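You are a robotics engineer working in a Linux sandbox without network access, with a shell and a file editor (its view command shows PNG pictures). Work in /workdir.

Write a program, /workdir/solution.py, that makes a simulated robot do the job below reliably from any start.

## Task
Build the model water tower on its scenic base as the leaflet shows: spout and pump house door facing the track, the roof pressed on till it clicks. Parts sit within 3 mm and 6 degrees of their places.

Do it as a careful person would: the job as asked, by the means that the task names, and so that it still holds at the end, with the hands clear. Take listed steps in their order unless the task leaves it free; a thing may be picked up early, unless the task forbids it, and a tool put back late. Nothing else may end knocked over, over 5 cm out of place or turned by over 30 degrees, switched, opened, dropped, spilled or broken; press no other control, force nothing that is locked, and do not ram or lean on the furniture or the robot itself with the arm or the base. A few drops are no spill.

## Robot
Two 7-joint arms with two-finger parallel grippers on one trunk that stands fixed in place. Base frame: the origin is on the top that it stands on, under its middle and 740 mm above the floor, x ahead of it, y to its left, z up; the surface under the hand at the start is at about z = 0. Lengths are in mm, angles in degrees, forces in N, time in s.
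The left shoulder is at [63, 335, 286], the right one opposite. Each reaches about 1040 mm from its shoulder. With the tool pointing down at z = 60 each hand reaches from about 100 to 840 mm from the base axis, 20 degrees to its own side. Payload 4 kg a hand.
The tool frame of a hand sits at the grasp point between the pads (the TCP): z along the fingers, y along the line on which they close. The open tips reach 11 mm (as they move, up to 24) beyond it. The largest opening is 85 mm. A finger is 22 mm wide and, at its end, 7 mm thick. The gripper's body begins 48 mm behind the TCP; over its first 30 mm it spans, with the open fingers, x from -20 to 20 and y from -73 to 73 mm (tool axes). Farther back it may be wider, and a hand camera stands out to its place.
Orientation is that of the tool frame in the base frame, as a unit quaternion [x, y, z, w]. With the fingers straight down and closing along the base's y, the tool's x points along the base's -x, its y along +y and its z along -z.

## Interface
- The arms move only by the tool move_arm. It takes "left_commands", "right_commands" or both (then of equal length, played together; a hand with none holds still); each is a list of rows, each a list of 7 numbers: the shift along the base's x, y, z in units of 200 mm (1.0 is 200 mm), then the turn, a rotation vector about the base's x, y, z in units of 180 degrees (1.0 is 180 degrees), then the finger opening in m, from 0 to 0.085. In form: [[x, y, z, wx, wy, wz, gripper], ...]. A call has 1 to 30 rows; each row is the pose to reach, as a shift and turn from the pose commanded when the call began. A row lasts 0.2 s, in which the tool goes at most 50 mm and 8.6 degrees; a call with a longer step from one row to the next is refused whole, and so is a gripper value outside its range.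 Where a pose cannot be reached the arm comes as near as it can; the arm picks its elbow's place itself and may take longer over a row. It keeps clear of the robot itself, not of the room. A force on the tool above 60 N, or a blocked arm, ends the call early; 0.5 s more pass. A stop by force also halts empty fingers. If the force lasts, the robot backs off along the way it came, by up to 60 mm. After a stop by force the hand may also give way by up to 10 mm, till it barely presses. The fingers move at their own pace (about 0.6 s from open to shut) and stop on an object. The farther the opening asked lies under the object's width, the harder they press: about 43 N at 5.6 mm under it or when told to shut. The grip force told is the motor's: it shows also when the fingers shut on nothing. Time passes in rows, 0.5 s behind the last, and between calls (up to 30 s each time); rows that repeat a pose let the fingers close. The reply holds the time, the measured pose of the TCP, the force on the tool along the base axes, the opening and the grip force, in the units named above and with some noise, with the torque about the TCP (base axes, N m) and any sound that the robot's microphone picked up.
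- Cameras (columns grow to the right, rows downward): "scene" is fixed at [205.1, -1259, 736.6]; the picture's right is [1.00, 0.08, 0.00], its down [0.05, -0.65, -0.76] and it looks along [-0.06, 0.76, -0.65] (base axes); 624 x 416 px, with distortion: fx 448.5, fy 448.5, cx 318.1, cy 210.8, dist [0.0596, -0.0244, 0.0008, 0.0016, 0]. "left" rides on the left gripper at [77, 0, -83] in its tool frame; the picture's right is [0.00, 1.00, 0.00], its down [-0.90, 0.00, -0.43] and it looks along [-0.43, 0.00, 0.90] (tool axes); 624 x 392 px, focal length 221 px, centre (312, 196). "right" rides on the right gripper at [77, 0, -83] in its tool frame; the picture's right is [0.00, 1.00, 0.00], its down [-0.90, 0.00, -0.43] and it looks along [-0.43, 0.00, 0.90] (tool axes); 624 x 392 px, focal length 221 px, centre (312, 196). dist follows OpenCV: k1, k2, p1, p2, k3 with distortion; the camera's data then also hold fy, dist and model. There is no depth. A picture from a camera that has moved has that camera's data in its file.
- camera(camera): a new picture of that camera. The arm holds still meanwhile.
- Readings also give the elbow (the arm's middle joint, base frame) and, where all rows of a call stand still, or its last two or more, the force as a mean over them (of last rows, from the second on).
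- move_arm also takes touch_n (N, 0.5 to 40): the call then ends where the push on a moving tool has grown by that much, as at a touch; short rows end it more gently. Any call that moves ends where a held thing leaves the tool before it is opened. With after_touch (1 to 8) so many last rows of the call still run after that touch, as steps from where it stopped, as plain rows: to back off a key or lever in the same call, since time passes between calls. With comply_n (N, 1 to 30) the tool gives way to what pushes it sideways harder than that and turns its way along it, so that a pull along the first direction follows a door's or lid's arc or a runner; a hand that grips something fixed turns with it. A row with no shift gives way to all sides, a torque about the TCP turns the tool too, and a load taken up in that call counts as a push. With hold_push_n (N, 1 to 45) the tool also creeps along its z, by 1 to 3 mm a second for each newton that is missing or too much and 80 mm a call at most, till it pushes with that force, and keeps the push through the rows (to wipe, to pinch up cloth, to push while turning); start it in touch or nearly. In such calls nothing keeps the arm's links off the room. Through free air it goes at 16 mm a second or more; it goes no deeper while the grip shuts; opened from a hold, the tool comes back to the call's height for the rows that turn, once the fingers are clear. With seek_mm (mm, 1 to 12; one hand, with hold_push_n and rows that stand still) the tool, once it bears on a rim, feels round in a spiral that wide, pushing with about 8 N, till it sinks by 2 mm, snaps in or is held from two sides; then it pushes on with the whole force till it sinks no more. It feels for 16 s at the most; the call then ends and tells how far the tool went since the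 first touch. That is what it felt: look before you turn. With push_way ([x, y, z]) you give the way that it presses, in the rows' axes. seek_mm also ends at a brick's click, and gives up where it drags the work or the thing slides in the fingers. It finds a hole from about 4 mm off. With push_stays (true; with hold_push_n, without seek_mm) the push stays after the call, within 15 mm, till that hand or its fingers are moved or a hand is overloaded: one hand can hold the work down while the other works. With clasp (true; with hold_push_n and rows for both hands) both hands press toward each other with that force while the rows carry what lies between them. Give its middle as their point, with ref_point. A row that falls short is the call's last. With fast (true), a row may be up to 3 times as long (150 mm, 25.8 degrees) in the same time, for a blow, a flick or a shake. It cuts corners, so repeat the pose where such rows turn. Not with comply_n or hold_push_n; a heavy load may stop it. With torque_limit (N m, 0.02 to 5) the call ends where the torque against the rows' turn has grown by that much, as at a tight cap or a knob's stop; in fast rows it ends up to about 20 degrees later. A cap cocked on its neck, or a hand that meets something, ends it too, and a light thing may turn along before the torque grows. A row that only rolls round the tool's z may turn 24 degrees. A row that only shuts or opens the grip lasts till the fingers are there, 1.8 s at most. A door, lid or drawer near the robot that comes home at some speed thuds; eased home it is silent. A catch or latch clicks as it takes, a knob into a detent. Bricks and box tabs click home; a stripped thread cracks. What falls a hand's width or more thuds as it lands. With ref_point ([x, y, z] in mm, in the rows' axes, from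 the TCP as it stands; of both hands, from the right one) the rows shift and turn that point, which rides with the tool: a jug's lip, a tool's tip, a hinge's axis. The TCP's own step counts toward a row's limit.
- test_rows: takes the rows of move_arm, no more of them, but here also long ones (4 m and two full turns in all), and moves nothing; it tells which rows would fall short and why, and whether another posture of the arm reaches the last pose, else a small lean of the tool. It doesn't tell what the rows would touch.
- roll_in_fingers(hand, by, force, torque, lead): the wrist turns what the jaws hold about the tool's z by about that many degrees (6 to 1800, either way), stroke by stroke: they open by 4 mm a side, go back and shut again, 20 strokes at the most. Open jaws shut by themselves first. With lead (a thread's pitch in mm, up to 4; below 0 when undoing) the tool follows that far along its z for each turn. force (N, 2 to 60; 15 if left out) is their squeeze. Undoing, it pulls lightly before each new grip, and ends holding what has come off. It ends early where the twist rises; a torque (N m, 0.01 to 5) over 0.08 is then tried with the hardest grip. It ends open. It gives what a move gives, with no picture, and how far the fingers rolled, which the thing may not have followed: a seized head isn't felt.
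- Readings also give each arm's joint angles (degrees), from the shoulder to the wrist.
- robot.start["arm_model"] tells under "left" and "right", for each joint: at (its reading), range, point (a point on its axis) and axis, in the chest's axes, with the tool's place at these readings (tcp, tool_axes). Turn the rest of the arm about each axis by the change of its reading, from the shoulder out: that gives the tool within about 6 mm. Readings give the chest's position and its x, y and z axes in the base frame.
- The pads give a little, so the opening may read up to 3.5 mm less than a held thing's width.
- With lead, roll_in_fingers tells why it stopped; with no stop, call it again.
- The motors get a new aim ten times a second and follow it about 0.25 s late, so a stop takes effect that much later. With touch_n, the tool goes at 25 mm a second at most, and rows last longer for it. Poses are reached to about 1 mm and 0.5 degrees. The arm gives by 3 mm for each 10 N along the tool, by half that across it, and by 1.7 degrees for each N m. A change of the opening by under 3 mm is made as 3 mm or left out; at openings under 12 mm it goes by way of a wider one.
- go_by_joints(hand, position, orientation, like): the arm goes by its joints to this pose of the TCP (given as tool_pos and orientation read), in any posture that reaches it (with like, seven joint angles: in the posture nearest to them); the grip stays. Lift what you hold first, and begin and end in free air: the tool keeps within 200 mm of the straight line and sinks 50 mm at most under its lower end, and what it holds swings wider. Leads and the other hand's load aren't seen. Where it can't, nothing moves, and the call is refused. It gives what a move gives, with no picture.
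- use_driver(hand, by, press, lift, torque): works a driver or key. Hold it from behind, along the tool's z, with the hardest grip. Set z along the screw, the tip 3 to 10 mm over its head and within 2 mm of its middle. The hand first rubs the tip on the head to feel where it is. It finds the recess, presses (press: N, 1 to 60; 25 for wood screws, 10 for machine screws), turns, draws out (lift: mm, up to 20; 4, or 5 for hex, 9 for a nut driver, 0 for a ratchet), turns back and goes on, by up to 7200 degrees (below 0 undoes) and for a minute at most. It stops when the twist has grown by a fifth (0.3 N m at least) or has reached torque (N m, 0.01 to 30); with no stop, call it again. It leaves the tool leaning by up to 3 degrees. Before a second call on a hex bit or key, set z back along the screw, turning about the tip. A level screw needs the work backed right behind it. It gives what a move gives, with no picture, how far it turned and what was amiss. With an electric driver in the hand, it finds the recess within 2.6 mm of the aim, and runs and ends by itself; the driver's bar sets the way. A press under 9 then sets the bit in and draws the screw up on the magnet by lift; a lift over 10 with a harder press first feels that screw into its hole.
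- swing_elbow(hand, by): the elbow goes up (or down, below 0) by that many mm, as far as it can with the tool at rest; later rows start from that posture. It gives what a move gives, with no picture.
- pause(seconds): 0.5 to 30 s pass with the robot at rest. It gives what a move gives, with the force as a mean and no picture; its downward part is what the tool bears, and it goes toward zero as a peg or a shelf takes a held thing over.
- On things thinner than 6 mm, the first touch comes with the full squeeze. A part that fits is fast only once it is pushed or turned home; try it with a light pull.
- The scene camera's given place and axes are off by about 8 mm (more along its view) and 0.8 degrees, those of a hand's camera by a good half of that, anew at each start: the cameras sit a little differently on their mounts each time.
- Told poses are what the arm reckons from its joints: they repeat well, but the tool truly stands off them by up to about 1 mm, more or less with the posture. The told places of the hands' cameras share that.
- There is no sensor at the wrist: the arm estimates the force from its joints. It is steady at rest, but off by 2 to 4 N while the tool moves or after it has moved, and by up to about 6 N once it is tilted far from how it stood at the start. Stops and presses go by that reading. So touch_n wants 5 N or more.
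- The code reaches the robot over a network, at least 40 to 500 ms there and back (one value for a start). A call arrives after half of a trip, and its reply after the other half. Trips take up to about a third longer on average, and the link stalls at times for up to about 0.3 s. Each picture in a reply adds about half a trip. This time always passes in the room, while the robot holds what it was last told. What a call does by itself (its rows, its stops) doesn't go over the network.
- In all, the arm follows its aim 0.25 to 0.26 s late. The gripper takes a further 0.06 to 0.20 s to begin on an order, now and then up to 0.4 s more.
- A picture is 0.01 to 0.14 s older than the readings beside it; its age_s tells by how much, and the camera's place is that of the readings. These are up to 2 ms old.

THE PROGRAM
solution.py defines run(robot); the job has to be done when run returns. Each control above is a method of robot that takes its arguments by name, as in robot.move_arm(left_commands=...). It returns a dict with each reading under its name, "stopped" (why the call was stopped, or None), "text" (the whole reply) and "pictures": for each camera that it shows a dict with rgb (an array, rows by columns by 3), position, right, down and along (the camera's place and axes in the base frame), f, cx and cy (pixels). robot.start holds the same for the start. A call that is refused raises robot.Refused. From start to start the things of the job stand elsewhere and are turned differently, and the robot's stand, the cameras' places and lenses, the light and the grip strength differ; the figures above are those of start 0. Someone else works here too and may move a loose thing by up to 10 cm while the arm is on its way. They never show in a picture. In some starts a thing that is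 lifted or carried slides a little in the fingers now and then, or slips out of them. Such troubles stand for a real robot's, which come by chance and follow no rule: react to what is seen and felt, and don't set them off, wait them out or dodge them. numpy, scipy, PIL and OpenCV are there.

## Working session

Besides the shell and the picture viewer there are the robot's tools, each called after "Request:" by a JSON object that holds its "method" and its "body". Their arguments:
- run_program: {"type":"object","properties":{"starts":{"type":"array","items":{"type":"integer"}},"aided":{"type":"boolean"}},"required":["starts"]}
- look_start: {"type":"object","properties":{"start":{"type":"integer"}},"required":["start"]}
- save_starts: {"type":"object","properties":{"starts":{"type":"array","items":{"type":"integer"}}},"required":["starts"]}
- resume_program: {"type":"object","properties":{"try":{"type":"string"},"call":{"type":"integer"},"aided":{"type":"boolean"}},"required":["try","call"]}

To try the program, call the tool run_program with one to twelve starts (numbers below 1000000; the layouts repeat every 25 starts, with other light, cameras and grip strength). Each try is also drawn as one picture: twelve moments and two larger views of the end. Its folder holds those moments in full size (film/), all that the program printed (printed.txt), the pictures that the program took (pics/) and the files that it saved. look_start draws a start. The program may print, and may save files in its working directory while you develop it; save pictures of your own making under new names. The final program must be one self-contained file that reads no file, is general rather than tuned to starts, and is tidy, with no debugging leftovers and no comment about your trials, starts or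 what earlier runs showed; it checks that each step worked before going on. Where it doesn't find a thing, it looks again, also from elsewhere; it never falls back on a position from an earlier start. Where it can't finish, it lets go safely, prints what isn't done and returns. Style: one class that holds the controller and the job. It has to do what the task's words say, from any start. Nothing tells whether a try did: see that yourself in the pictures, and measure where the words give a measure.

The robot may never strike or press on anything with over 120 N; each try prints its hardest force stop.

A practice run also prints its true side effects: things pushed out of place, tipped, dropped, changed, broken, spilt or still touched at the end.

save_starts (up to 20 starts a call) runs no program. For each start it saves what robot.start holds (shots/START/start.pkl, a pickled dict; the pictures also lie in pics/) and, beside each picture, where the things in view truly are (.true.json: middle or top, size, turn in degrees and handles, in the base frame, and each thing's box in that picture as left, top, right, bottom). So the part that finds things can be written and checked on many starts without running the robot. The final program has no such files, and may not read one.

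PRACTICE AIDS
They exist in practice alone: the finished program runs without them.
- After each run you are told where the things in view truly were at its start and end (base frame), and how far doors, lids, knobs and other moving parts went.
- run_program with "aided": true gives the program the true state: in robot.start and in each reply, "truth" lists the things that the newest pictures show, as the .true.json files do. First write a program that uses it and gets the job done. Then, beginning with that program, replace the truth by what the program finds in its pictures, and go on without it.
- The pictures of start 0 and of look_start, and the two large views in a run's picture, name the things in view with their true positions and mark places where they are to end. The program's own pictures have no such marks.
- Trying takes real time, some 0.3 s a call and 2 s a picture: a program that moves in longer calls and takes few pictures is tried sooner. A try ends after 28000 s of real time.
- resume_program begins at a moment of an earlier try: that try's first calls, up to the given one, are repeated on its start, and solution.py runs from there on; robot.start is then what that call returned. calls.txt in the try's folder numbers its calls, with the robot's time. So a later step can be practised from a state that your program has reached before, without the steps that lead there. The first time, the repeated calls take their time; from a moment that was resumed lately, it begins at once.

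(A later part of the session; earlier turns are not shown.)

```bash
cd /workdir && cat dev/src/04_vision.py
```

```text
# ---------------------------------------------------------------------------------- pictures

GAMMA = 2.0

# How far a thing may be from where it is thought to be: if it rests on the level, or in any way.
ROUGHLY = [6, 6, 0.1, 0.05, 0.05, 10]
NEARLY = [1.5, 1.5, 0.1, 0.05, 0.05, 2]
LOOSELY = [3, 3, 3, 5, 5, 5]

# The table as a plan of square cells.
CELL = 4
PLAN = np.float32([[(x, y, 0) for y in range(-1200, 1200, CELL)] for x in range(-400, 1000, CELL)])


def within(spot, radius):
    """The cells of the plan that are that near to a spot."""
    return norm(PLAN[..., :2] - spot[:2], axis=-1) < radius


def lens_of(focal, centre):
    return np.array([[focal[0], 0, centre[0]], [0, focal[1], centre[1]], [0, 0, 1]])


def make_view(picture):
    """A picture, freed of distortion, with its camera's pose and its gradients."""
    rgb, focal = picture['rgb'], np.array([picture['f'], picture.get('fy', picture['f'])])
    centre = np.array([picture['cx'], picture['cy']]) - 0.5
    if 'dist' in picture:
        rgb = cv2.undistort(rgb, lens_of(focal, centre), np.array(picture['dist'], float))
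    axes = Rotation.from_matrix(np.transpose([picture[k] for k in ('right', 'down', 'along')]))
    light = cv2.GaussianBlur((rgb / np.float32(255)) ** GAMMA, (0, 0), 0.6)
    return Record(rgb=rgb, focal=focal, centre=centre, size=np.array(rgb.shape[1::-1]),
                  pose=frame(picture['position'], axes.as_matrix()), foreground=[],
                  slopes=[cv2.Scharr(light, -1, *way, scale=2000).astype(np.int16)
                          for way in ((1, 0), (0, 1))],
                  gain=255 / 64000 / GAMMA * (light.mean(2) + 0.002) ** (1 / GAMMA - 1))


def project(view, points):
    local = (points - view.pose[:3, 3]) @ view.pose[:3, :3]
    return local[..., :2] / np.maximum(local[..., 2:], 1) * view.focal + view.centre


def hidden(eye, points, bodies):
    """Which of the points the bodies hide from the eye."""
    covered = np.zeros(len(points), bool)
    for body in bodies:
        back = inv(body.pose)
        covered |= cast(body.model, placed(back, eye), (points - eye) @ back[:3, :3].T)[0] < 0.99
    return covered


def in_picture(view, pixels):
    return ((pixels > 2) & (pixels < view.size - 3)).all(-1)


def shown_edges(body, view, others):
    """The numbers of the body's edge points at which the view should show an edge."""
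    model, eye = body.model, placed(inv(body.pose), view.pose[:3, 3])
    facing = np.einsum('nj,nkj->nk', model.edges - eye, model.flanks) < 0
    points = placed(body.pose, model.edges)
    shown = np.flatnonzero(((facing[:, 0] != facing[:, 1]) | facing[:, 0] & model.sharp)
                           & in_picture(view, project(view, points)))
    rays = model.edges[shown] - eye
    aside = 0.15 * unit(np.cross(rays, model.tangents[shown]))
    (far_a, solid_a, normal_a), (far_b, solid_b, normal_b) = (
        cast(model, eye, rays + side * aside) for side in SIDES)
    foremost = np.abs(np.minimum(far_a, far_b) - 1) * norm(rays, axis=1) < 1.5
    contrast = ((model.materials[solid_a] != model.materials[solid_b])
                | ((normal_a * normal_b).sum(1) < 0.8))
    shown = shown[foremost & contrast]
    return shown[~hidden(view.pose[:3, 3], points[shown], others + view.foreground)]


def nearest_edges(view, pixels, normals, leeway):
    """How far along each normal the picture has an edge across it, and how surely (0 to 1)."""
    steps = np.arange(-np.ceil(2.5 * leeway) - 1, np.ceil(2.5 * leeway) + 1.1, 0.5)
    probes = (pixels[:, None] + steps[:, None] * normals[:, None]).astype(np.float32)
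    gx, gy = (cv2.remap(slope, probes, None, cv2.INTER_CUBIC).astype(np.float32)
              for slope in view.slopes)
    across = norm(gx * normals[:, None, :1] + gy * normals[:, None, 1:], axis=2)
    aligned = across ** 2 / ((gx ** 2 + gy ** 2).sum(2) + 1e-6)
    before, here, after = across[:, :-2], across[:, 1:-1], across[:, 2:]
    peak = (here > before) & (here >= after)
    bend = np.minimum(before - 2 * here + after, -1e-6)
    offsets = steps[1:-1] + peak * (before - after) / bend / 4
    contrast = here * cv2.remap(view.gain, probes, None, cv2.INTER_LINEAR)[:, 1:-1]
    weights = (peak * contrast ** 2 / (contrast ** 2 + 64) * aligned[:, 1:-1] ** 4
               * np.exp(-(offsets / leeway) ** 2 / 2))
    total = weights.sum(1)
    return (weights * offsets).sum(1) / (total + 1e-9), total / (total + 0.15)


def edge_equations(body, shown, view, leeway, pivot):
    """How edge points move in the picture with a twist about the pivot, and how far they should."""
    if not len(shown):
        return np.zeros((0, 6)), np.zeros(0), np.zeros(0)
    points = placed(body.pose, body.model.edges[shown])
    pixels = project(view, points)
    along = unit(project(view, points + body.model.tangents[shown] @ body.pose[:3, :3].T) - pixels)
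    normals = along[:, ::-1] * (-1, 1)
    depths = (points - view.pose[:3, 3]) @ view.pose[:3, 2:3]
    pulls = np.c_[normals * view.focal, -(normals * (pixels - view.centre)).sum(1)] / depths
    pulls = pulls @ view.pose[:3, :3].T
    return (np.c_[pulls, np.radians(np.cross(points - pivot, pulls))],
            *nearest_edges(view, pixels, normals, leeway))


def fit(body, views, others, spread, pivot=None):
    """Moves the body onto its edges in the pictures, and tells what share of them it found.

    The spread says how far it may be off, as a twist about the pivot or else about its origin.
    """
    start = anchor = body.pose if pivot is None else frame(pivot)
    prior, relative = np.diag(10 / np.square(spread)), inv(anchor) @ body.pose
    for leeways in ((2.5, 2, 1.5, 1.2), (1, 0.8, 0.7, 0.7)):
        shown = [shown_edges(body, view, others) for view in views]
        for leeway in leeways:
            motion, offsets, weights = map(np.concatenate, zip(*(
                edge_equations(body, some, view, leeway, anchor[:3, 3])
                for some, view in zip(shown, views))))
            weighted = motion.T * weights / leeway
            pull = weighted @ offsets + prior @ twist_between(anchor, start)
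            anchor = twisted(anchor, np.linalg.solve(weighted @ motion + prior, pull))
            body.pose = anchor @ relative
    return weights.sum() / (len(weights) + 10)


def share_found(body, view, others):
    """What share of the body's edges one view shows where they should be."""
    weights = edge_equations(body, shown_edges(body, view, others), view, 0.7, np.zeros(3))[2]
    return weights.sum() / (len(weights) + 10)


def facing(kind, pose, views, others):
    """How much better the views show a part facing as at this pose than the other way round."""
    if kind not in TELLTALES:
        return np.inf
    lead = 0
    for view, (sign, way) in product(views, ((1, pose), (-1, pose @ HALF_TURN))):
        telltale, rest = (Record(model=model, pose=way) for model in TELLTALES[kind])
        lead += sign * share_found(telltale, view, [rest, *others])
    return lead


def turned_by_foot(pose, views, others):
    """The pose of a standing ladder, fitted from every heading, as its rungs blur from afar."""
    trials = []
    for start in pose @ frame(rotation=turn('z', np.arange(0, 180, 15))):
        ladder = Record(model=MODELS['ladder'], pose=start)
        share = fit(ladder, views, others, ROUGHLY)
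        sole = Record(model=LADDER_FOOT, pose=ladder.pose)
        share += np.mean([share_found(sole, view, others) for view in views])
        trials.append((share, ladder.pose))
    return best_of(trials)[1]


def turned_by_rungs(pose, view, others):
    """The pose of a standing ladder, turned till its rungs run as they do in a view from above.

    Their edges are too short and too thin to tell this one by one.
    """
    heights = np.arange(30, 114, 0.5)
    line = placed(pose, np.outer(heights, UP))
    heights = heights[in_picture(view, project(view, line))
                      & ~hidden(view.pose[:3, 3], line, others + view.foreground)]
    front, side, above = np.abs(unit(placed(inv(pose), view.pose[:3, 3]) - 80 * UP))
    if pose[2, 2] < 0.99 or len(heights) < 60 or front < 1.5 * side or above < 0.3:
        return pose
    strip, grey = grid([0], np.linspace(-3.5, 3.5, 8), heights), np.float32(view.rgb).mean(2)
    poses, smears = pose @ frame(rotation=turn('z', np.arange(-24, 24.1, 0.5))), []
    for trial in poses:
        pixels = np.float32(project(view, placed(trial, strip))).reshape(8, -1, 2)
        steps = np.diff(cv2.remap(grey, pixels, None, cv2.INTER_CUBIC))
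        smears.append(steps.var(0).mean() / steps.var())
    return poses[cv2.GaussianBlur(np.array(smears), (0, 0), 2).argmin()]


def tints(rgb):
    smooth = cv2.GaussianBlur(rgb.astype(np.float32), (0, 0), 0.7)
    return np.log(smooth + 4) @ np.float32([[1, 0, 0], [-1, -1, 1], [0, 1, 0]])


def add_maps(view, table_tint):
    """Maps where the view has edges in each of eight directions, and where it has each colour."""
    gx, gy = (slope * view.gain[..., None] for slope in view.slopes)
    across, diagonal = (gx * gx - gy * gy).sum(2), (2 * gx * gy).sum(2)
    power = np.hypot(across, diagonal)
    strength = power / (power + max(60, 8 * np.median(power)))
    direction = np.arctan2(diagonal, across)
    crest = power > 0.6 * cv2.dilate(power, None)
    lines = [crest * strength * ((1 + np.cos(direction - np.float32(k * np.pi / 4))) / 2) ** 6
             for k in range(8)]
    lines = [cv2.GaussianBlur(cv2.dilate(line, None), (0, 0), 0.8) for line in lines]
    tint = tints(view.rgb) - table_tint
    colours = {}
    for name, (mean, spread) in COLOURS.items():
        off = tint - np.float32(mean)
        off[..., 2] -= np.clip(off[..., 2], -SHADOW, 0)
        colours[name] = (1 + np.square(off / np.float32(spread)).sum(2) / 6) ** -2
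    # The ladder is as pale as the table, but full of edges.
    colours['ivory'] = cv2.dilate(colours['ivory'] * cv2.GaussianBlur(strength, (0, 0), 1.5), None)
    view.maps = (255 * np.array([*lines, *colours.values()])).astype(np.uint8)


def mask(view, blockers):
    """Maps where the view is clear of these bodies and of the hand that took it."""
    columns, rows = view.size // 4
    pixels = grid(range(rows), range(columns))[:, ::-1] * 4 + 1.5
    rays = np.c_[(pixels - view.centre) / view.focal, np.ones(len(pixels))] @ view.pose[:3, :3].T
    eye = view.pose[:3, 3]
    blocked = hidden(eye, eye + rays * eye[2] / np.maximum(-rays[:, 2:], 0.05),
                     blockers + view.foreground)
    view.clear = cv2.resize(1 - blocked.reshape(rows, columns).astype(np.uint8), view.size,
                            interpolation=cv2.INTER_NEAREST)
    view.clear[[0, -1]] = view.clear[:, [0, -1]] = 0


def look_up(view, points, layers):
    """The maps' values where the points show, and whether they do."""
    u, v = np.moveaxis(np.clip(project(view, points) + 0.5, 0, view.size - 1).astype(int), -1, 0)
    return view.maps[layers, v, u] / 255, view.clear[v, u]


def colour_layers(paint):
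    return np.array([8 + list(COLOURS).index(name) for name in paint], int)


def thinned(numbers, count):
    return numbers[np.linspace(0, len(numbers) - 1, min(count, len(numbers))).astype(int)]


def likeness(model, pose, shifts, view):
    """How like the model the view is at shifts of a pose (0 to 1), and how much of it shows."""
    eye = placed(inv(pose), view.pose[:3, 3] - shifts.mean(0))
    facing = np.einsum('nj,nkj->nk', model.edges - eye, model.flanks) < 0
    rim = thinned(np.flatnonzero((facing[:, 0] != facing[:, 1]) | facing[:, 0] & model.sharp), 90)
    points = placed(pose, model.edges[rim])
    middle = points + shifts.mean(0)
    along = project(view, middle + model.tangents[rim] @ pose[:3, :3].T) - project(view, middle)
    layers = (np.round(np.arctan2(along[:, 1], along[:, 0]) * 8 / np.pi).astype(int) + 4) % 8
    values, clear = look_up(view, points + shifts[:, None], layers)
    match, sight = (values * clear).sum(1) / (clear.sum(1) + 1), clear.mean(1)
    face = thinned(np.flatnonzero(np.isin(model.paint, list(COLOURS))
                                  & ((unit(eye - model.skin) * model.normals).sum(1) > 0.2)), 50)
    if len(face):
        values, clear = look_up(view, placed(pose, model.skin[face]) + shifts[:, None],
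                                colour_layers(model.paint[face]))
        match = np.sqrt(match * (values * clear).sum(1) / (clear.sum(1) + 1))
    return match, sight


def scores(model, poses, shifts, views):
    """The likeness of each pose at each shift, over the views that show it best."""
    middle = placed(poses[0], model.middle) + shifts.mean(0)
    worth = [look_up(view, middle, 0)[1] / norm(middle - view.pose[:3, 3]) ** 2 for view in views]
    best = [k for k in np.argsort(worth)[::-1][:4] if worth[k] > 0] or [len(views) - 1]
    total, weight = np.zeros((2, len(poses), len(shifts)))
    for k, (number, pose) in product(best, enumerate(poses)):
        match, sight = likeness(model, pose, shifts, views[k])
        sight = sight * (worth[k] / worth[best[0]] if worth[k] else 1)
        total[number] += match * sight
        weight[number] += sight
    return total / (weight + 0.15)


def best_match(model, poses, shifts, views):
    """The score and the pose of the best of the poses at the best of the shifts."""
    table = scores(model, poses, shifts, views)
    number, shift = np.unravel_index(table.argmax(), table.shape)
    return table.max(), frame(shifts[shift]) @ poses[number]


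def match_near(kind, pose, views):
    """The best match for a part that rests like this, near this place and turned in any way."""
    model = MODELS[kind]
    step = max(3, model.radius / 18)
    period = 360 / SYMMETRY[kind] if abs(pose[2, 2]) > 0.99 else 360
    coarse = min(15, np.degrees(2 * step / model.radius))
    for angles, offsets in ((np.arange(0, period, coarse), np.arange(-7, 8) * step),
                            (np.linspace(-coarse, coarse, 7), np.linspace(-step, step, 7))):
        middle = placed(pose, model.middle)
        poses = frame(middle, turn('z', angles)) @ frame(-middle) @ pose
        score, pose = best_match(model, poses, grid(offsets, offsets, [0]), views)
    return score, pose


def on_table(view, picture, height):
    """A picture as it falls on the cells of the table's plan, at a height above them."""
    cells = np.transpose([(0, CELL, 0), (CELL, 0, 0), PLAN[0, 0] + height * UP - view.pose[:3, 3]])
    warp = lens_of(view.focal, view.centre) @ view.pose[:3, :3].T @ cells
    return cv2.warpPerspective(picture, warp, PLAN.shape[1::-1],
                               flags=cv2.INTER_LINEAR | cv2.WARP_INVERSE_MAP).astype(np.float32)


def agreement(views, layers, heights):
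    """For each cell of the plan: how well all views agree on these colours at these heights."""
    total, weight = 0.1 * np.log(0.08), 0.1
    for view in views:
        clear = [on_table(view, view.clear, height) for height in heights]
        values = sum(on_table(view, view.maps[layer], height) * free
                     for layer, height, free in zip(layers, heights, clear)) / 255
        nearness = 400 ** 2 / np.square(PLAN - np.float32(view.pose[:3, 3])).sum(2)
        worth = sum(clear) / len(clear) * nearness
        total, weight = total + worth * np.log(values / (sum(clear) + 1e-6) + 0.08), weight + worth
    return np.exp(total / weight) - 0.08


def likely_spots(model, views, allowed, count):
    """The spots where the views have the colours of an upright model, with table round it."""
    skin, out = model.skin, norm(model.skin[:, :2], axis=1)
    painted = np.flatnonzero(np.isin(model.paint, list(COLOURS)))
    core = painted[np.argsort(out[painted])[:len(painted) // 6]]
    core = thinned(core[np.argsort(skin[core, 2])], 6)
    reach = out.max() / CELL
    votes = cv2.GaussianBlur(agreement(views, colour_layers(model.paint[core]), skin[core, 2]),
                             (0, 0), reach / 4)
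    table = agreement(views, colour_layers(['table']), [0])
    ring = np.zeros((2 * int(reach) + 13,) * 2, np.float32)
    cv2.circle(ring, (int(reach) + 6,) * 2, int(reach) + 4, 1, 3)
    ring /= ring.sum()
    votes = (votes - 0.6 * cv2.filter2D(votes, -1, ring)) * cv2.filter2D(table, -1, ring) * allowed
    spots = []
    for _ in range(count):
        row, column = np.unravel_index(votes.argmax(), votes.shape)
        spots.append(PLAN[row, column])
        cv2.circle(votes, (column, row), int(reach) + 2, -1, -1)
    return spots


def sightings(kind, views, allowed, count):
    """The scores and poses at which the views may show an upright thing, the best first."""
    found = [match_near(kind, frame(spot), views)
             for spot in likely_spots(MODELS[kind], views, allowed, count)]
    return sorted(found, key=lambda sighting: -sighting[0])


def upright_spots(kind, views, allowed):
    """The middles of what may well be this thing standing upright, the likeliest first."""
    return [placed(pose, MODELS[kind].middle)
            for score, pose in sightings(kind, views, allowed, 4) if score > 0.25]


def coloured_spots(model, views, allowed, count):
    """The points, at any height, at which the views agree best on the model's main colour."""
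    layer = np.bincount(colour_layers(model.paint[np.isin(model.paint, list(COLOURS))])).argmax()
    heights, spots = np.arange(4, 160, 8), []
    votes = np.array([cv2.GaussianBlur(agreement(views, [layer], [height]), (0, 0), 2.5) * allowed
                      for height in heights])
    for _ in range(count):
        level, row, column = np.unravel_index(votes.argmax(), votes.shape)
        spots.append(PLAN[row, column] + heights[level] * UP)
        votes[:, within(spots[-1], model.radius + 10)] = -1
    return spots


def rockings(degrees, axes):
    """No turn, and turns by that much to and fro about each of the axes."""
    return np.array([np.eye(3), *(turn(axis, side * degrees) for axis in axes for side in SIDES)])


def lying_matches(kind, spot, views, others, axes):
    """Scores and poses for a part near a spot, in each of its rests; the best first.

    Where other things are near, it may also lie on them, or lean out of a rest about these axes.
    """
    model, found = MODELS[kind], []
    column = spot + np.outer(np.linspace(-spot[2], 0, 12), UP)
    propped = min(clearance(column, body) for body in others) < model.radius + 10
    for rest, lean in product(rests_of(kind), rockings(20, axes if propped else '')):
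        rotation = lean @ rest[:3, :3]
        low = -((model.corners - model.middle) @ rotation[2]).min()
        found += [match_near(kind, frame((*spot[:2], z), rotation) @ frame(-model.middle), views)
                  for z in (low, max(low + 15, spot[2]))[:1 + propped]]
    return sorted(found, key=lambda match: -match[0])


def is_borne(body, others):
    """Tells whether a body lies on the table or on another, sunk in neither table nor base."""
    points = placed(body.pose, body.model.cloud)
    floors = [clearance(points, other) for other in others if other.model is MODELS['base']]
    gaps = [clearance(points, other) for other in others]
    return min([points[:, 2].min(), *floors]) > -3.5 and min(points[:, 2].min(), *gaps) < 4


def fit_upright(kind, spot, views, others):
    """The merit and the pose of the best fit of a thing that stands on the table near a spot."""
    score, pose = match_near(kind, frame(spot * (1, 1, 0)), views)
    trial = Record(model=MODELS[kind], pose=pose)
    return score * fit(trial, views, others, ROUGHLY), trial.pose


def fit_lying(kind, spot, views, others):
    """The merit and the pose of the best fit of a part that lies in any way near a spot."""
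    model, trials = MODELS[kind], []
    spot, = coloured_spots(model, views, within(spot, 35), 1)
    for _, pose in lying_matches(kind, spot, views, others, 'xy')[:16]:
        for step in (4, 4, 3, 3, 2, 2, 1.5, 1):
            middle, turns = placed(pose, model.middle), rockings(75 * step / model.radius, 'xyz')
            _, pose = best_match(model, frame(middle, turns) @ frame(-middle) @ pose,
                                 grid(*[(-step, 0, step)] * 3), views)
        trial = Record(model=model, pose=pose)
        share = fit(trial, views, others, LOOSELY, placed(pose, model.middle))
        merit = share * scores(model, [trial.pose], np.zeros((1, 3)), views)[0, 0]
        trials.append((merit if is_borne(trial, others) else 0.6 * merit, trial.pose))
    merit, pose = best_of(trials)
    return merit, grounded(model, pose)


def landmarks(views):
    """The points in the room at which like features of two views meet."""
    sift, features, points = cv2.SIFT_create(1500, contrastThreshold=0.02), [], []
    for view in views:
        spots, marks = sift.detectAndCompute(view.rgb, view.clear)
        rays = np.c_[(cv2.KeyPoint_convert(spots) - view.centre) / view.focal, np.ones(len(spots))]
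        features.append((view.pose[:3, 3], unit(rays @ view.pose[:3, :3].T), unit(marks)))
    for (eye_a, rays_a, marks_a), (eye_b, rays_b, marks_b) in combinations(features, 2):
        in_plane = np.abs(unit(np.cross(eye_b - eye_a, rays_a)) @ rays_b.T) < 0.007
        alike = marks_a @ marks_b.T * in_plane
        partner = alike.argmax(1)
        mutual = (alike.argmax(0)[partner] == np.arange(len(alike))) & (alike.max(1) > 0.85)
        rays_a, rays_b = rays_a[mutual], rays_b[partner[mutual]]
        across = np.cross(rays_a, rays_b)
        far = (np.cross(eye_b - eye_a, rays_b) * across).sum(1) / ((across ** 2).sum(1) + 1e-9)
        sound = (far > 100) & (far < 900) & (norm(across, axis=1) > 0.15)
        points.append((eye_a + far[:, None] * rays_a)[sound])
    return np.vstack(points)


def leaflets_in(views):
    """The leaflets in the views: leaning planes full of landmarks, with the right outline."""
    points, headings, found = landmarks(views), turn('z', np.arange(360)), []
    points = points[(points[:, 2] > 25) & (points[:, 2] < 270)]
    while True:
        feet = headings[:, :, 1] @ points.T - points[:, 2] * np.tan(np.radians(LEAFLET_LEAN))
        votes = np.float32([np.histogram(row, np.arange(-1201, 1202, 2))[0] for row in feet])
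        heading, line = np.unravel_index(cv2.GaussianBlur(votes, (0, 1), 2).argmax(), votes.shape)
        on_sheet = np.abs(feet[heading] - (2 * line - 1200)) < 6
        if on_sheet.sum() < 20:
            return found
        along = headings[heading][:, 0]
        pose = frame(rotation=headings[heading]) @ frame((np.median(points[on_sheet] @ along),
                                                          2 * line - 1200, 0))
        leaflet = Record(model=LEAFLET)
        _, leaflet.pose = best_match(LEAFLET, [pose], np.outer(range(-180, 181, 3), along), views)
        fit(leaflet, views, [STAND], ROUGHLY)
        if fit(leaflet, views, [STAND], ROUGHLY) < 0.42:
            return found
        found.append(leaflet)
        points = points[np.abs(feet[heading] - (2 * line - 1200)) > 25]


def mount_by_pads(picture, views):
    """Where a camera sits on its hand, from the pads, which all its views show in one place."""
    still = make_view({**picture, 'rgb': np.percentile([view.rgb for view in views], 60, axis=0)})
    still.pose, gap = CAMERA_MOUNT, views[0].gap
    add_maps(still, 0)
    mask(still, [])
    pads, backing = Record(model=pad_model(gap)), Record(model=pad_backing(gap), pose=np.eye(4))
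    shifts = grid(*[np.linspace(-13, 13, 27)] * 3)
    table = scores(pads.model, [np.eye(4)], shifts, [still])[0]
    trials = []
    for shift in shifts[np.argsort(-table)[:60:5]]:
        pads.pose = frame(shift)
        trials.append((fit(pads, [still], [backing], [3, 3, 3, 0.001, 0.001, 1]), pads.pose))
    return inv(best_of(trials)[1]) @ CAMERA_MOUNT


def mount_by_base(mount, base, views, others, spread):
    """Turns a camera's mount about the pads till its views agree on the base, which moves along."""
    prior = np.diag(30 / np.square([0.3, 0.3, 0.5, 0.7, 0.7, 0.15, *spread]))
    start, change = base.pose, np.eye(4)
    for leeways in ((5, 4, 3, 3, 2), (2, 1.5, 1.2, 1, 0.8, 0.8)):
        shown = [shown_edges(base, view, others) for view in views]
        for leeway in leeways:
            normal = prior
            pull = prior @ np.r_[twist_between(change, np.eye(4)), twist_between(base.pose, start)]
            for view, some in zip(views, shown):
                view.pose = view.tool @ change @ mount
                (motion, offsets, weights), (own, _, _) = (
                    edge_equations(base, some, view, leeway, pivot[:3, 3])
                    for pivot in (base.pose, view.tool))
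                motion = np.c_[-own @ np.kron(np.eye(2), view.tool[:3, :3]), motion]
                normal = normal + motion.T * weights @ motion
                pull = pull + motion.T * weights @ offsets
            step = np.linalg.solve(normal, pull)
            change, base.pose = twisted(change, step[:6]), twisted(base.pose, step[6:])
    return change @ mount
```

```bash
cd /workdir && cat dev/src/05_moving.py dev/src/06_looking.py
```

```text
# ----------------------------------------------------------------------------------- the job

# The height that the hand keeps on its way: once the things on the table are known, and till then.
CRUISE, ALOFT = 135, 290

# The heights at which a part may be carried, and how far its lane may swerve to the side.
LANE_HEIGHTS, SWERVES = (50, 70, 95, 135, 175, 215), (0, 60, -60, 120, -120)

# The merits of a fit from which on it is taken for the thing sought: likely, and surely.
LIKELY, SURE = 0.16, 0.23

# How much wider than a part the fingers open to take it, and to let it go.
SPARE = (13, 7)

# How far down in the fingers a held part is looked for.
SLIDES = (0, -2, 2, 4, 6, 8)

# The smallest twist that the arm follows.
STEP = np.repeat([1, 0.5], 3)

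# Where a part that lands on a rim is tried next: along the pads, and across them.
NUDGES = [(0, 0), (0, 0), (1.5, 0), (-1.5, 0), (0, 1.5), (0, -1.5), (3, 0), (-3, 0)]

# How often one step is begun before the job is given up.
ATTEMPTS = 20


class Builder:
    """Drives the robot and builds the tower.

    A setback that another attempt may mend raises InterruptedError; a dead end, RuntimeError.
    A thing's pose is None while it is lost; its spot is where it was last known to be. Its seat
    is its pose on the base, None while it is loose. The misses are the tool's poses at the grasps
    that have failed since the last one that held.
    """

    def __init__(self, robot):
        self.robot = robot
        self.state = dict(robot.start)
        self.hand = None
        self.held = None
        self.clicked = False
        self.misses = []
        self.cruise = ALOFT
        self.openings = dict.fromkeys(HANDS, WIDEST)
        self.mounts = dict.fromkeys(HANDS, CAMERA_MOUNT)
        self.table_tints = {}
        self.bare = None
        self.leaflets = []
        self.base, *self.parts = (
            Record(kind=kind, model=MODELS[kind], pose=None, spot=None, seat=None)
            for kind in ['base', *(step[0] for step in STEPS)])
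        self.base.seat = np.eye(4)

    # ---- readings and plain moves

    def call(self, control, **arguments):
        """Works a control, listens for a click, and feels whether the fingers still hold."""
        reply = getattr(self.robot, control)(**arguments)
        self.state.update(reply)
        self.clicked |= any(sound in str(reply.get('heard')) for sound in ('snap', 'click'))
        if self.held and not self.is_gripping():
            part, self.held = self.held, None
            part.pose = self.tool() @ part.in_hand
            self.lose(part, 'slipped out of the fingers')
        return reply

    def forget(self, body):
        """Marks a thing as one that has to be looked for."""
        if body.pose is not None:
            body.spot, body.pose = placed(body.pose, body.model.middle) * (1, 1, 0), None

    def lose(self, body, reason):
        self.forget(body)
        raise InterruptedError(f'the {body.kind} {reason}')

    def reading(self, name):
        return np.array(self.state[f'{self.hand}_{name}'], float)

    def is_gripping(self):
        return self.reading('finger_force') > 6 and self.reading('finger_gap') > 1.5

    def tool(self):
        return frame(self.reading('tool_pos'),
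                     Rotation.from_quat(self.reading('orientation')).as_matrix())

    def play(self, twists, **options):
        """Takes the tool through twists from where it is; tells whether nothing stopped it."""
        rows = [[*(twist / np.repeat([200, 180], 3)).tolist(), self.openings[self.hand] / 1000]
                for twist in twists]
        return not self.call('move_arm', **{f'{self.hand}_commands': rows}, **options)['stopped']

    def move(self, target, stride=25, **options):
        """Takes the tool straight to a pose; tells whether nothing stopped it."""
        twist = np.round(twist_between(self.tool(), target) / STEP) * STEP
        count = min(int(max(norm(twist[:3]) / stride, norm(twist[3:]) / 6)) + 1, 30)
        return not twist.any() or self.play(np.linspace(0, twist, count + 1)[1:], **options)

    def advance(self, target):
        """Takes the tool to a pose among the things, where it should touch nothing."""
        if not self.move(target, touch_n=8) or norm(twist_between(self.tool(), target)) > 4:
            raise InterruptedError('the hand was held up on its way')

    def settle(self, target, point):
        """Brings the tool as near to a pose as its steps allow, and one point on it nearest."""
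        for _ in range(3):
            near = twisted(self.tool(), np.round(twist_between(self.tool(), target) / STEP) * STEP)
            self.move(frame(placed(target, point) - placed(near, point)) @ near)

    def set_opening(self, opening):
        self.openings[self.hand] = min(opening, WIDEST)
        self.play([np.zeros(6)])

    def swing(self, joints, pose=None):
        """Goes to a posture by the joints, in hops short enough to stay on the straight way."""
        start = self.reading('joint angles')
        count = int(np.abs((joints - start) * JOINT_EFFORT).max() / 30) + 1
        for k in range(1, count + 1):
            like = start + (joints - start) * k / count
            goal = pose if k == count and pose is not None else arm_frames(self.hand, like)[2]
            self.call('go_by_joints', hand=self.hand, position=goal[:3, 3].tolist(),
                      orientation=Rotation.from_matrix(goal[:3, :3]).as_quat().tolist(),
                      like=like.tolist())

    def folded(self, elbow):
        """The posture with the upper arm upright and the hand drawn in, on the side where it is."""
        x, y, _ = self.reading('tool_pos') - SHOULDERS[self.hand]
        heading = min(np.degrees(np.arctan2(y, x)) * (-1 if self.hand == 'left' else 1), 40)
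        spin = np.clip(self.reading('joint angles')[6], -150, 150)
        return np.array([heading, 0, 0, elbow, 0, 108, spin])

    def park(self):
        """Takes the working arm up, out of the way and out of the view."""
        for joints in [*(self.route(self.folded(70)) or [self.folded(70)]), self.folded(12)]:
            self.swing(joints)

    def use(self, hand):
        """Parks the working arm, if it is the other one, and brings this one down."""
        if hand != self.hand:
            if self.hand:
                self.park()
            self.hand = hand
            self.swing(self.folded(70))

    # ---- keeping clear of things

    def bodies(self, without=None):
        things = [STAND, self.base, *self.leaflets, *self.parts]
        return [body for body in things
                if body is not without and body is not self.held and body.pose is not None]

    def obstacles(self, spacing, without=None):
        """Points about that far apart on everything that the arm must not touch."""
        points = np.vstack([placed(body.pose, body.model.cloud) for body in self.bodies(without)])
        cells = np.round(points / spacing) @ (1, 1e4, 1e8)
        return points[np.unique(cells, return_index=True)[1]]

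    def room(self, hand, joints, points, gap, pose=None):
        """How far the arm and its hand are from the points, the other arm and the wall."""
        elbow, wrist, tool = arm_frames(hand, joints)
        tool = tool if pose is None else pose
        local = (points - tool[:3, 3]) @ tool[:3, :3]
        near = (np.abs(local - (20, 0, -167)) < (110, 105, 225)).all(1)
        room = min(30, hand_distances(local[near], gap).min())
        links = np.r_[np.linspace(SHOULDERS[hand], elbow, 7)[3:], np.linspace(elbow, wrist, 7)]
        high = points[points[:, 2] > links[:, 2].min() - 85]
        room = min(room, norm(high[:, None] - links, axis=2).min(initial=100) - 55)
        other = SHOULDERS[HANDS[hand == 'left']]
        room = min(room, norm((np.vstack([links, tool[:3, 3]]) - other)[:, :2], axis=1).min() - 130)
        for leaflet in self.leaflets:
            backward = leaflet.pose[:3, 1]
            wall = leaflet.pose[:3, 3] @ backward + 190
            room = min(room, wall - hand_extents(tool, gap, backward).max())
        return room

    def load_room(self, pose, points):
        """How far the held part is from the points."""
        if not self.held:
            return 30
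        model = self.held.model
        local = placed(inv(pose @ self.held.in_hand), points) - model.middle
        return norm(np.maximum(np.abs(local) - np.ptp(model.corners, axis=0) / 2, 0), axis=1).min()

    def lowest(self, pose, gap):
        """The height of the lowest point of the hand and of what it holds."""
        lowest = -hand_extents(pose, gap, -UP).max()
        if self.held:
            corners = placed(pose @ self.held.in_hand, self.held.model.corners)
            lowest = min(lowest, corners[:, 2].min())
        return lowest

    def safe_height(self, position):
        """The height from which the hand or its load may move sideways at this place."""
        return max([CRUISE] + [placed(part.pose, part.model.corners)[:, 2].max() + 15
                               for part in self.parts if part.seat is not None
                               and norm(part.pose[:2, 3] - position[:2]) < 110])

    def rise(self, pose):
        """How far over a part's pose the hand comes down from, or goes up to."""
        return max(self.safe_height(pose[:3, 3]) - pose[2, 3], 45)

    def withdraw(self):
        """Lifts the hand straight up till it is clear of the things near it."""
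        tool = self.tool()
        lift = self.safe_height(tool[:3, 3]) + 5 - self.lowest(tool, self.openings[self.hand])
        self.move(raised(tool, max(lift, 0)), stride=15)

    def route(self, goal):
        """Postures that lead to this one high over the parts and clear of all else, or None."""
        start, gap = self.reading('joint angles'), self.openings[self.hand]
        points = self.obstacles(10)

        def freedom(joints):
            tool = arm_frames(self.hand, joints)[2]
            return tool[:3, 3], np.array([self.room(self.hand, joints, points, gap),
                                          self.load_room(tool, points), self.lowest(tool, gap)])

        ends = [freedom(start), freedom(goal)]

        def is_free(joints):
            position, free = freedom(joints)
            needs = [there + 0.1 * norm(position - end) for end, there in ends]
            return (free >= np.min([(20, 15, self.cruise), *needs], axis=0) - (3, 3, 10)).all()

        nodes = waypoints(start, goal)
        lengths = np.abs((nodes[:, None] - nodes) * JOINT_EFFORT).max(2) + 15

        @lru_cache(maxsize=None)
        def is_open(a, b):
            return all(map(is_free, np.linspace(nodes[b], nodes[a], int(lengths[a, b] / 2.5))[:-1]))

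        while True:
            way, onward = [0], dijkstra(lengths, indices=1, return_predecessors=True)[1]
            if onward[0] < 0:
                return None
            while way[-1] != 1:
                way.append(onward[way[-1]])
            blocked = next((leg for leg in pairwise(way) if not is_open(*leg)), None)
            if not blocked:
                return list(nodes[way[1:]])
            lengths[blocked] = lengths[blocked[::-1]] = np.inf

    def travel(self, pose):
        """Takes the tool through free air to a pose; tells whether it got there."""
        joints = joints_for(self.hand, pose)
        way = None if np.isnan(joints).any() else self.route(joints)
        if way is None:
            return False
        try:
            for via in way[:-1]:
                self.swing(via)
            self.swing(joints, pose)
        except self.robot.Refused:
            return False
        return norm(twist_between(self.tool(), pose)) < 5

    def hover(self, pose):
        if not self.travel(pose):
            raise InterruptedError('the arm found no way')

    def lanes(self, goal):
        """Rows of tool poses that take the held part to above a pose; low, straight ones first."""
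        now, holding = self.tool() @ self.held.in_hand, inv(self.held.in_hand)
        ends = np.array([now, raised(goal, 45)])
        bottoms = np.array([placed(end, self.held.model.corners)[:, 2].min() for end in ends])
        slopes = sorted(combinations_with_replacement(LANE_HEIGHTS, 2), key=sum)
        for heights, swerve, laps in product(slopes, SWERVES, (0, 1)):
            start, end = map(raised, ends, np.maximum(heights - bottoms, 0))
            twist = twist_between(start, end)
            twist[3:] -= 360 * laps * unit(twist[3:])
            aside = np.r_[swerve * unit(np.cross(twist[:3], UP)), 0, 0, 0]
            count = int(max(np.hypot(norm(twist[:3]), np.pi * swerve) / 12, norm(twist[3:]) / 5))
            yield np.array([twisted(start, share * twist + np.sin(np.pi * share) * aside) @ holding
                            for share in np.linspace(0, 1, count + 2)])

    def carry(self, goal):
        """Takes the held part gently to above a pose, no higher than the things on its way need."""
        points, gap = self.obstacles(6), self.openings[self.hand]
        for lane in self.lanes(goal):
            joints = joints_for(self.hand, lane)
            if (np.abs(np.diff(joints, axis=0)) < 20).all() and all(
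                    self.load_room(pose, points) > 14 and self.lowest(pose, gap) > 40
                    and self.room(self.hand, angles, points, gap, pose) > 14
                    for pose, angles in zip(lane, joints)):
                self.move(lane[0], stride=15)
                for leg in np.array_split(lane[1:], len(lane) // 30 + 1):
                    if not self.play([twist_between(self.tool(), pose) for pose in leg]):
                        raise InterruptedError('the hand was held up on its way')
                return
        self.withdraw()
        self.hover(raised(goal, self.rise(goal)) @ inv(self.held.in_hand))

    # ---- looking

    def snap(self):
        """A picture from the working hand; its camera's pose is taken from the tool's."""
        view = make_view(self.robot.camera(camera=self.hand)['pictures'][self.hand])
        view.gap = float(self.reading('finger_gap'))
        view.tool = frame(self.reading('tool_pos'), view.pose[:3, :3] @ CAMERA_MOUNT[:3, :3].T)
        view.pose = view.tool @ self.mounts[self.hand]
        view.foreground = [Record(model=finger_model(round(view.gap)), pose=view.tool)]
        if self.held:
            load = Record(model=self.held.model, pose=view.tool @ self.held.in_hand)
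            view.foreground.append(load)
        if self.hand in self.table_tints:
            add_maps(view, self.table_tints[self.hand])
        return view

    def look_at(self, point, distance, slants, unlike):
        """A view of a point from about that far, not from where the given views were taken."""
        reaches = distance * np.array([1, 1.2, 1.5])
        heading, slant, reach = grid(range(0, 360, 15), slants, reaches).T
        rotations = turn('z', heading) @ turn('y', 15 - slant) @ POINTING_DOWN
        ways = rotations @ turn('y', -15)[:, 2]
        eyes = point - reach[:, None] * ways
        poses = frame(eyes - rotations @ CAMERA_MOUNT[:3, 3], rotations)
        joints = joints_for(self.hand, poses)
        costs = (np.abs((joints - self.reading('joint angles')) * JOINT_EFFORT).max(1)
                 + 150 * (reach / distance - 1) + 2 * np.abs(slant - slants[0]))
        for view in unlike:
            apart = np.degrees(norm(ways - unit(point - view.pose[:3, 3]), axis=1))
            costs += 8 * np.maximum(0, 32 - apart)
        points, gap = self.obstacles(10), self.openings[self.hand]
        for k in np.argsort(costs)[:np.isfinite(costs).sum()]:
            if (self.lowest(poses[k], gap) >= self.cruise
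                    and self.room(self.hand, joints[k], points, gap) >= 25
                    and not hidden(eyes[k], point[None], [STAND, *self.leaflets])[0]
                    and self.travel(poses[k])):
                return [self.snap()]
        return []

    def look_round(self, point, distance, count, slants=(30, 15, 45), earlier=()):
        """Views of a point from that many more sides, or as many as there are ways to."""
        views = list(earlier)
        for _ in range(count):
            views += self.look_at(point, distance, slants, views)
        return views

    def explain(self, views, without=None):
        """Masks the known things in the views, so that they are not taken for the one sought."""
        for view in views:
            mask(view, self.bodies(without))
        return views

    def overview(self, point):
        """Views all round a point; they also show where the camera sits and how the table looks."""
        self.set_opening(WIDEST)
        views = self.look_round(point, 430, 6, (25, 40))
        if len(views) < 3:
            return []
        self.mounts[self.hand] = mount_by_pads(self.robot.start['pictures'][self.hand], views)
        self.table_tints[self.hand] = np.median([tints(view.rgb)[:230:3, ::3] for view in views],
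                                                axis=(0, 1, 2))
        for view in views:
            view.pose = view.tool @ self.mounts[self.hand]
            add_maps(view, self.table_tints[self.hand])
        return self.explain(views, self.base)

    def calibrate(self, views, spread):
        self.mounts[self.hand] = mount_by_base(self.mounts[self.hand], self.base, views,
                                               self.bodies(self.base), spread)

    def switch_to(self, hand):
        """Works with this hand from now on; a new one first gets to know its camera."""
        self.use(hand)
        if hand not in self.table_tints:
            views = self.overview(self.base.pose[:3, 3])
            if not views:
                raise InterruptedError(f'the {hand} hand gets no view of the base')
            self.calibrate(views, [1, 1, 1, 0.01, 0.01, 0.3])

    # ---- finding things

    def base_spots(self):
        """Where to look for the base: where the scene camera sees its like, then all over."""
        scene = make_view(self.robot.camera(camera='scene')['pictures']['scene'])
        add_maps(scene, np.median(tints(scene.rgb), axis=(0, 1)))
        found = sightings('base', self.explain([scene]), within((0, 0), 950), 4)
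        sweep = turn('z', [0, 40, -40, 80, -80])[:, :, 0] * [[400], [500], [500], [650], [650]]
        return [pose[:3, 3] for score, pose in found if score > 0.2] + list(sweep)

    def find_base(self):
        """Finds the base, and gives views from all round it."""
        spots = self.base_spots()
        for _ in range(len(spots) + 2):
            if not spots:
                break
            spot = spots.pop(0)
            self.use(min(HANDS, key=lambda hand: norm(SHOULDERS[hand] - spot)))
            views = self.overview(spot)
            if views:
                score, pose = sightings('base', views, within(spot, 450), 3)[0]
                if score > 0.35 and norm(pose[:3, 3] - spot) < 80:
                    self.base.pose = pose
                    return views
                if score > 0.35:
                    spots.insert(0, pose[:3, 3])
        raise RuntimeError('the base is nowhere to be seen')

    def survey(self):
        """Finds the base, the leaflets, the parts and the bare table between them."""
        for hand in HANDS:
            self.hand = hand
            self.park()
        self.hand = None
        views = self.find_base()
        self.calibrate(views, [5, 5, 1, 0.01, 0.01, 2])
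        self.leaflets = leaflets_in(self.explain(views))
        if not self.leaflets:
            views = self.look_round(self.base.pose[:3, 3], 430, 4, (40, 50), views)
            self.leaflets = leaflets_in(self.explain(views))
        self.cruise = CRUISE
        bare = agreement(views, colour_layers(['table']), [0]) > 0.4
        for part in sorted(self.parts, key=lambda part: SEARCH_ORDER.index(part.kind)):
            part.spot = self.base.pose[:3, 3]
            if self.find_upright(part, views, within(part.spot, 600)):
                bare |= within(part.spot, part.model.radius + 10)
        known = [*(body.pose[:3, 3] for body in self.bodies()), *SHOULDERS.values()]
        hull = ConvexHull(np.array(known)[:, :2]).equations
        self.bare = bare & (PLAN[..., :2] @ hull[:, :2].T + hull[:, 2] < 45).all(-1)

    def examine(self, body, spot, fitting):
        """The merit and the pose of a thing near a spot, seen from more sides while in doubt."""
        views, others, merit, pose = [], self.bodies(), 0, None
        for count in (4, 2, 2):
            views = self.look_round(spot, 210 + body.model.radius, count, earlier=views)
            if not views:
                break
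            merit, pose = fitting(body.kind, spot, self.explain(views, self.base), others)
            if merit < SURE / 2:
                break
            if body.kind == 'ladder' and pose[2, 2] > 0.999:
                pose = turned_by_foot(pose, views, others)
            lead = facing(body.kind, pose, views, others)
            pose = pose if lead >= 0 else pose @ HALF_TURN
            if merit > SURE and abs(lead) > 0.5:
                break
        return merit, pose

    def recognise(self, body, spots, fitting):
        """Examines spots till it is sure of one; tells whether the thing is at any."""
        best = LIKELY, None
        for k, spot in enumerate(spots):
            if best[0] <= SURE and all(norm(spot - other) > 25 for other in spots[:k]):
                best = best_of([best, self.examine(body, spot, fitting)])
        if best[1] is not None:
            body.pose, body.spot = best[1], placed(best[1], body.model.middle) * (1, 1, 0)
        return best[1] is not None

    def find_upright(self, body, views, allowed):
        """Looks for a thing that stands on the table, where the views show its like."""
        spots = upright_spots(body.kind, self.explain(views), allowed)
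        return self.recognise(body, spots, fit_upright)

    def find_fallen(self, part, views, allowed):
        """Looks for a part that lies in any way, even on the base, where views show its like."""
        spots = upright_spots(part.kind, self.explain(views), allowed)[:1]
        spots += coloured_spots(part.model, self.explain(views, self.base), allowed, 5)
        spots.sort(key=lambda spot: norm((spot - part.spot)[:2]) / 2000
                   - lying_matches(part.kind, spot, views, self.bodies(), '')[0][0])
        return self.recognise(part, spots[:4], fit_lying)

    def find(self, body):
        """Looks for a lost thing where it last was, and then in wider and wider rings."""
        search = self.find_upright if body is self.base else self.find_fallen
        views = self.look_round(body.spot, 330, 3)
        for radius, count in ((0, 0), (200, 5), (400, 9)):
            for way in turn('z', np.linspace(0, 360, count, endpoint=False))[:, :, 0]:
                views += self.look_round(body.spot + radius * way, 330, 1)
            if views and search(body, views, within(body.spot, radius + 170)):
                return
        raise RuntimeError(f'the {body.kind} is nowhere to be seen')

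    def find_lost(self):
        if self.base.pose is None:
            cruise, self.cruise = self.cruise, ALOFT
            self.find(self.base)
            self.follow_base()
            self.cruise = cruise
        for part in self.parts:
            if part.pose is None:
                self.find(part)

    # ---- measuring

    def follow_base(self):
        for part in self.parts:
            if part.seat is not None:
                part.pose = self.base.pose @ part.seat

    def refit(self, body, views, spread):
        """Measures a thing anew; it is lost if the last view doesn't show it where it should."""
        before, others = body.pose, self.bodies(body)
        fit(body, views, others, spread)
        if body.kind == 'ladder':
            body.pose = turned_by_rungs(body.pose, views[-1], others)
        if (share_found(body, views[-1], others) < 0.25
                or facing(body.kind, body.pose, views, others) < -0.25):
            body.pose = before
            self.lose(body, 'is no longer where it was')

    def refit_load(self, view):
        """Measures how the held part sits in the fingers, in which it may have slid or tipped."""
        fingers, load = view.foreground
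        riding = Record(**{**vars(view), 'pose': self.mounts[self.hand], 'foreground': []})
        others = [Record(model=body.model, pose=inv(view.tool) @ body.pose)
                  for body in [fingers, *self.bodies()]]
        pads, trials = (fingertip(view.gap) - 8) * UP, []
        for tip in (0, 4, 8, 12, 16):
            for rotation, slide in product(rockings(tip, 'xy')[1:] if tip else [np.eye(3)], SLIDES):
                change = frame(pads - slide * view.tool[2, :3], rotation) @ frame(-pads)
                trial = Record(model=load.model, pose=change @ self.held.in_hand)
                share = fit(trial, [riding], others, [0.3, 0.2, 0.3, 0.3, 0.7, 0.4], pads)
                trials.append((share - 0.007 * abs(slide) - 0.01 * tip, trial.pose))
            if best_of(trials)[0] > 0.48:
                break
        _, self.held.in_hand = best_of(trials)
        load.pose = view.tool @ self.held.in_hand

    def measure_seat(self, seat, support, views):
        """Where a seat is, by the base and by the things that bear it."""
        self.refit(self.base, views, NEARLY)
        self.follow_base()
        goal, twists = self.base.pose @ seat, [np.zeros(6)]
        for body in self.parts:
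            if body.kind == support and body.seat is not None:
                fit(body, views, self.bodies(body), [1, 1, 0.1, 0.05, 0.05, 1])
                twists.append(twist_between(goal, body.pose @ inv(body.seat) @ seat))
        return twisted(goal, np.mean(twists[1:] or twists, axis=0))
```

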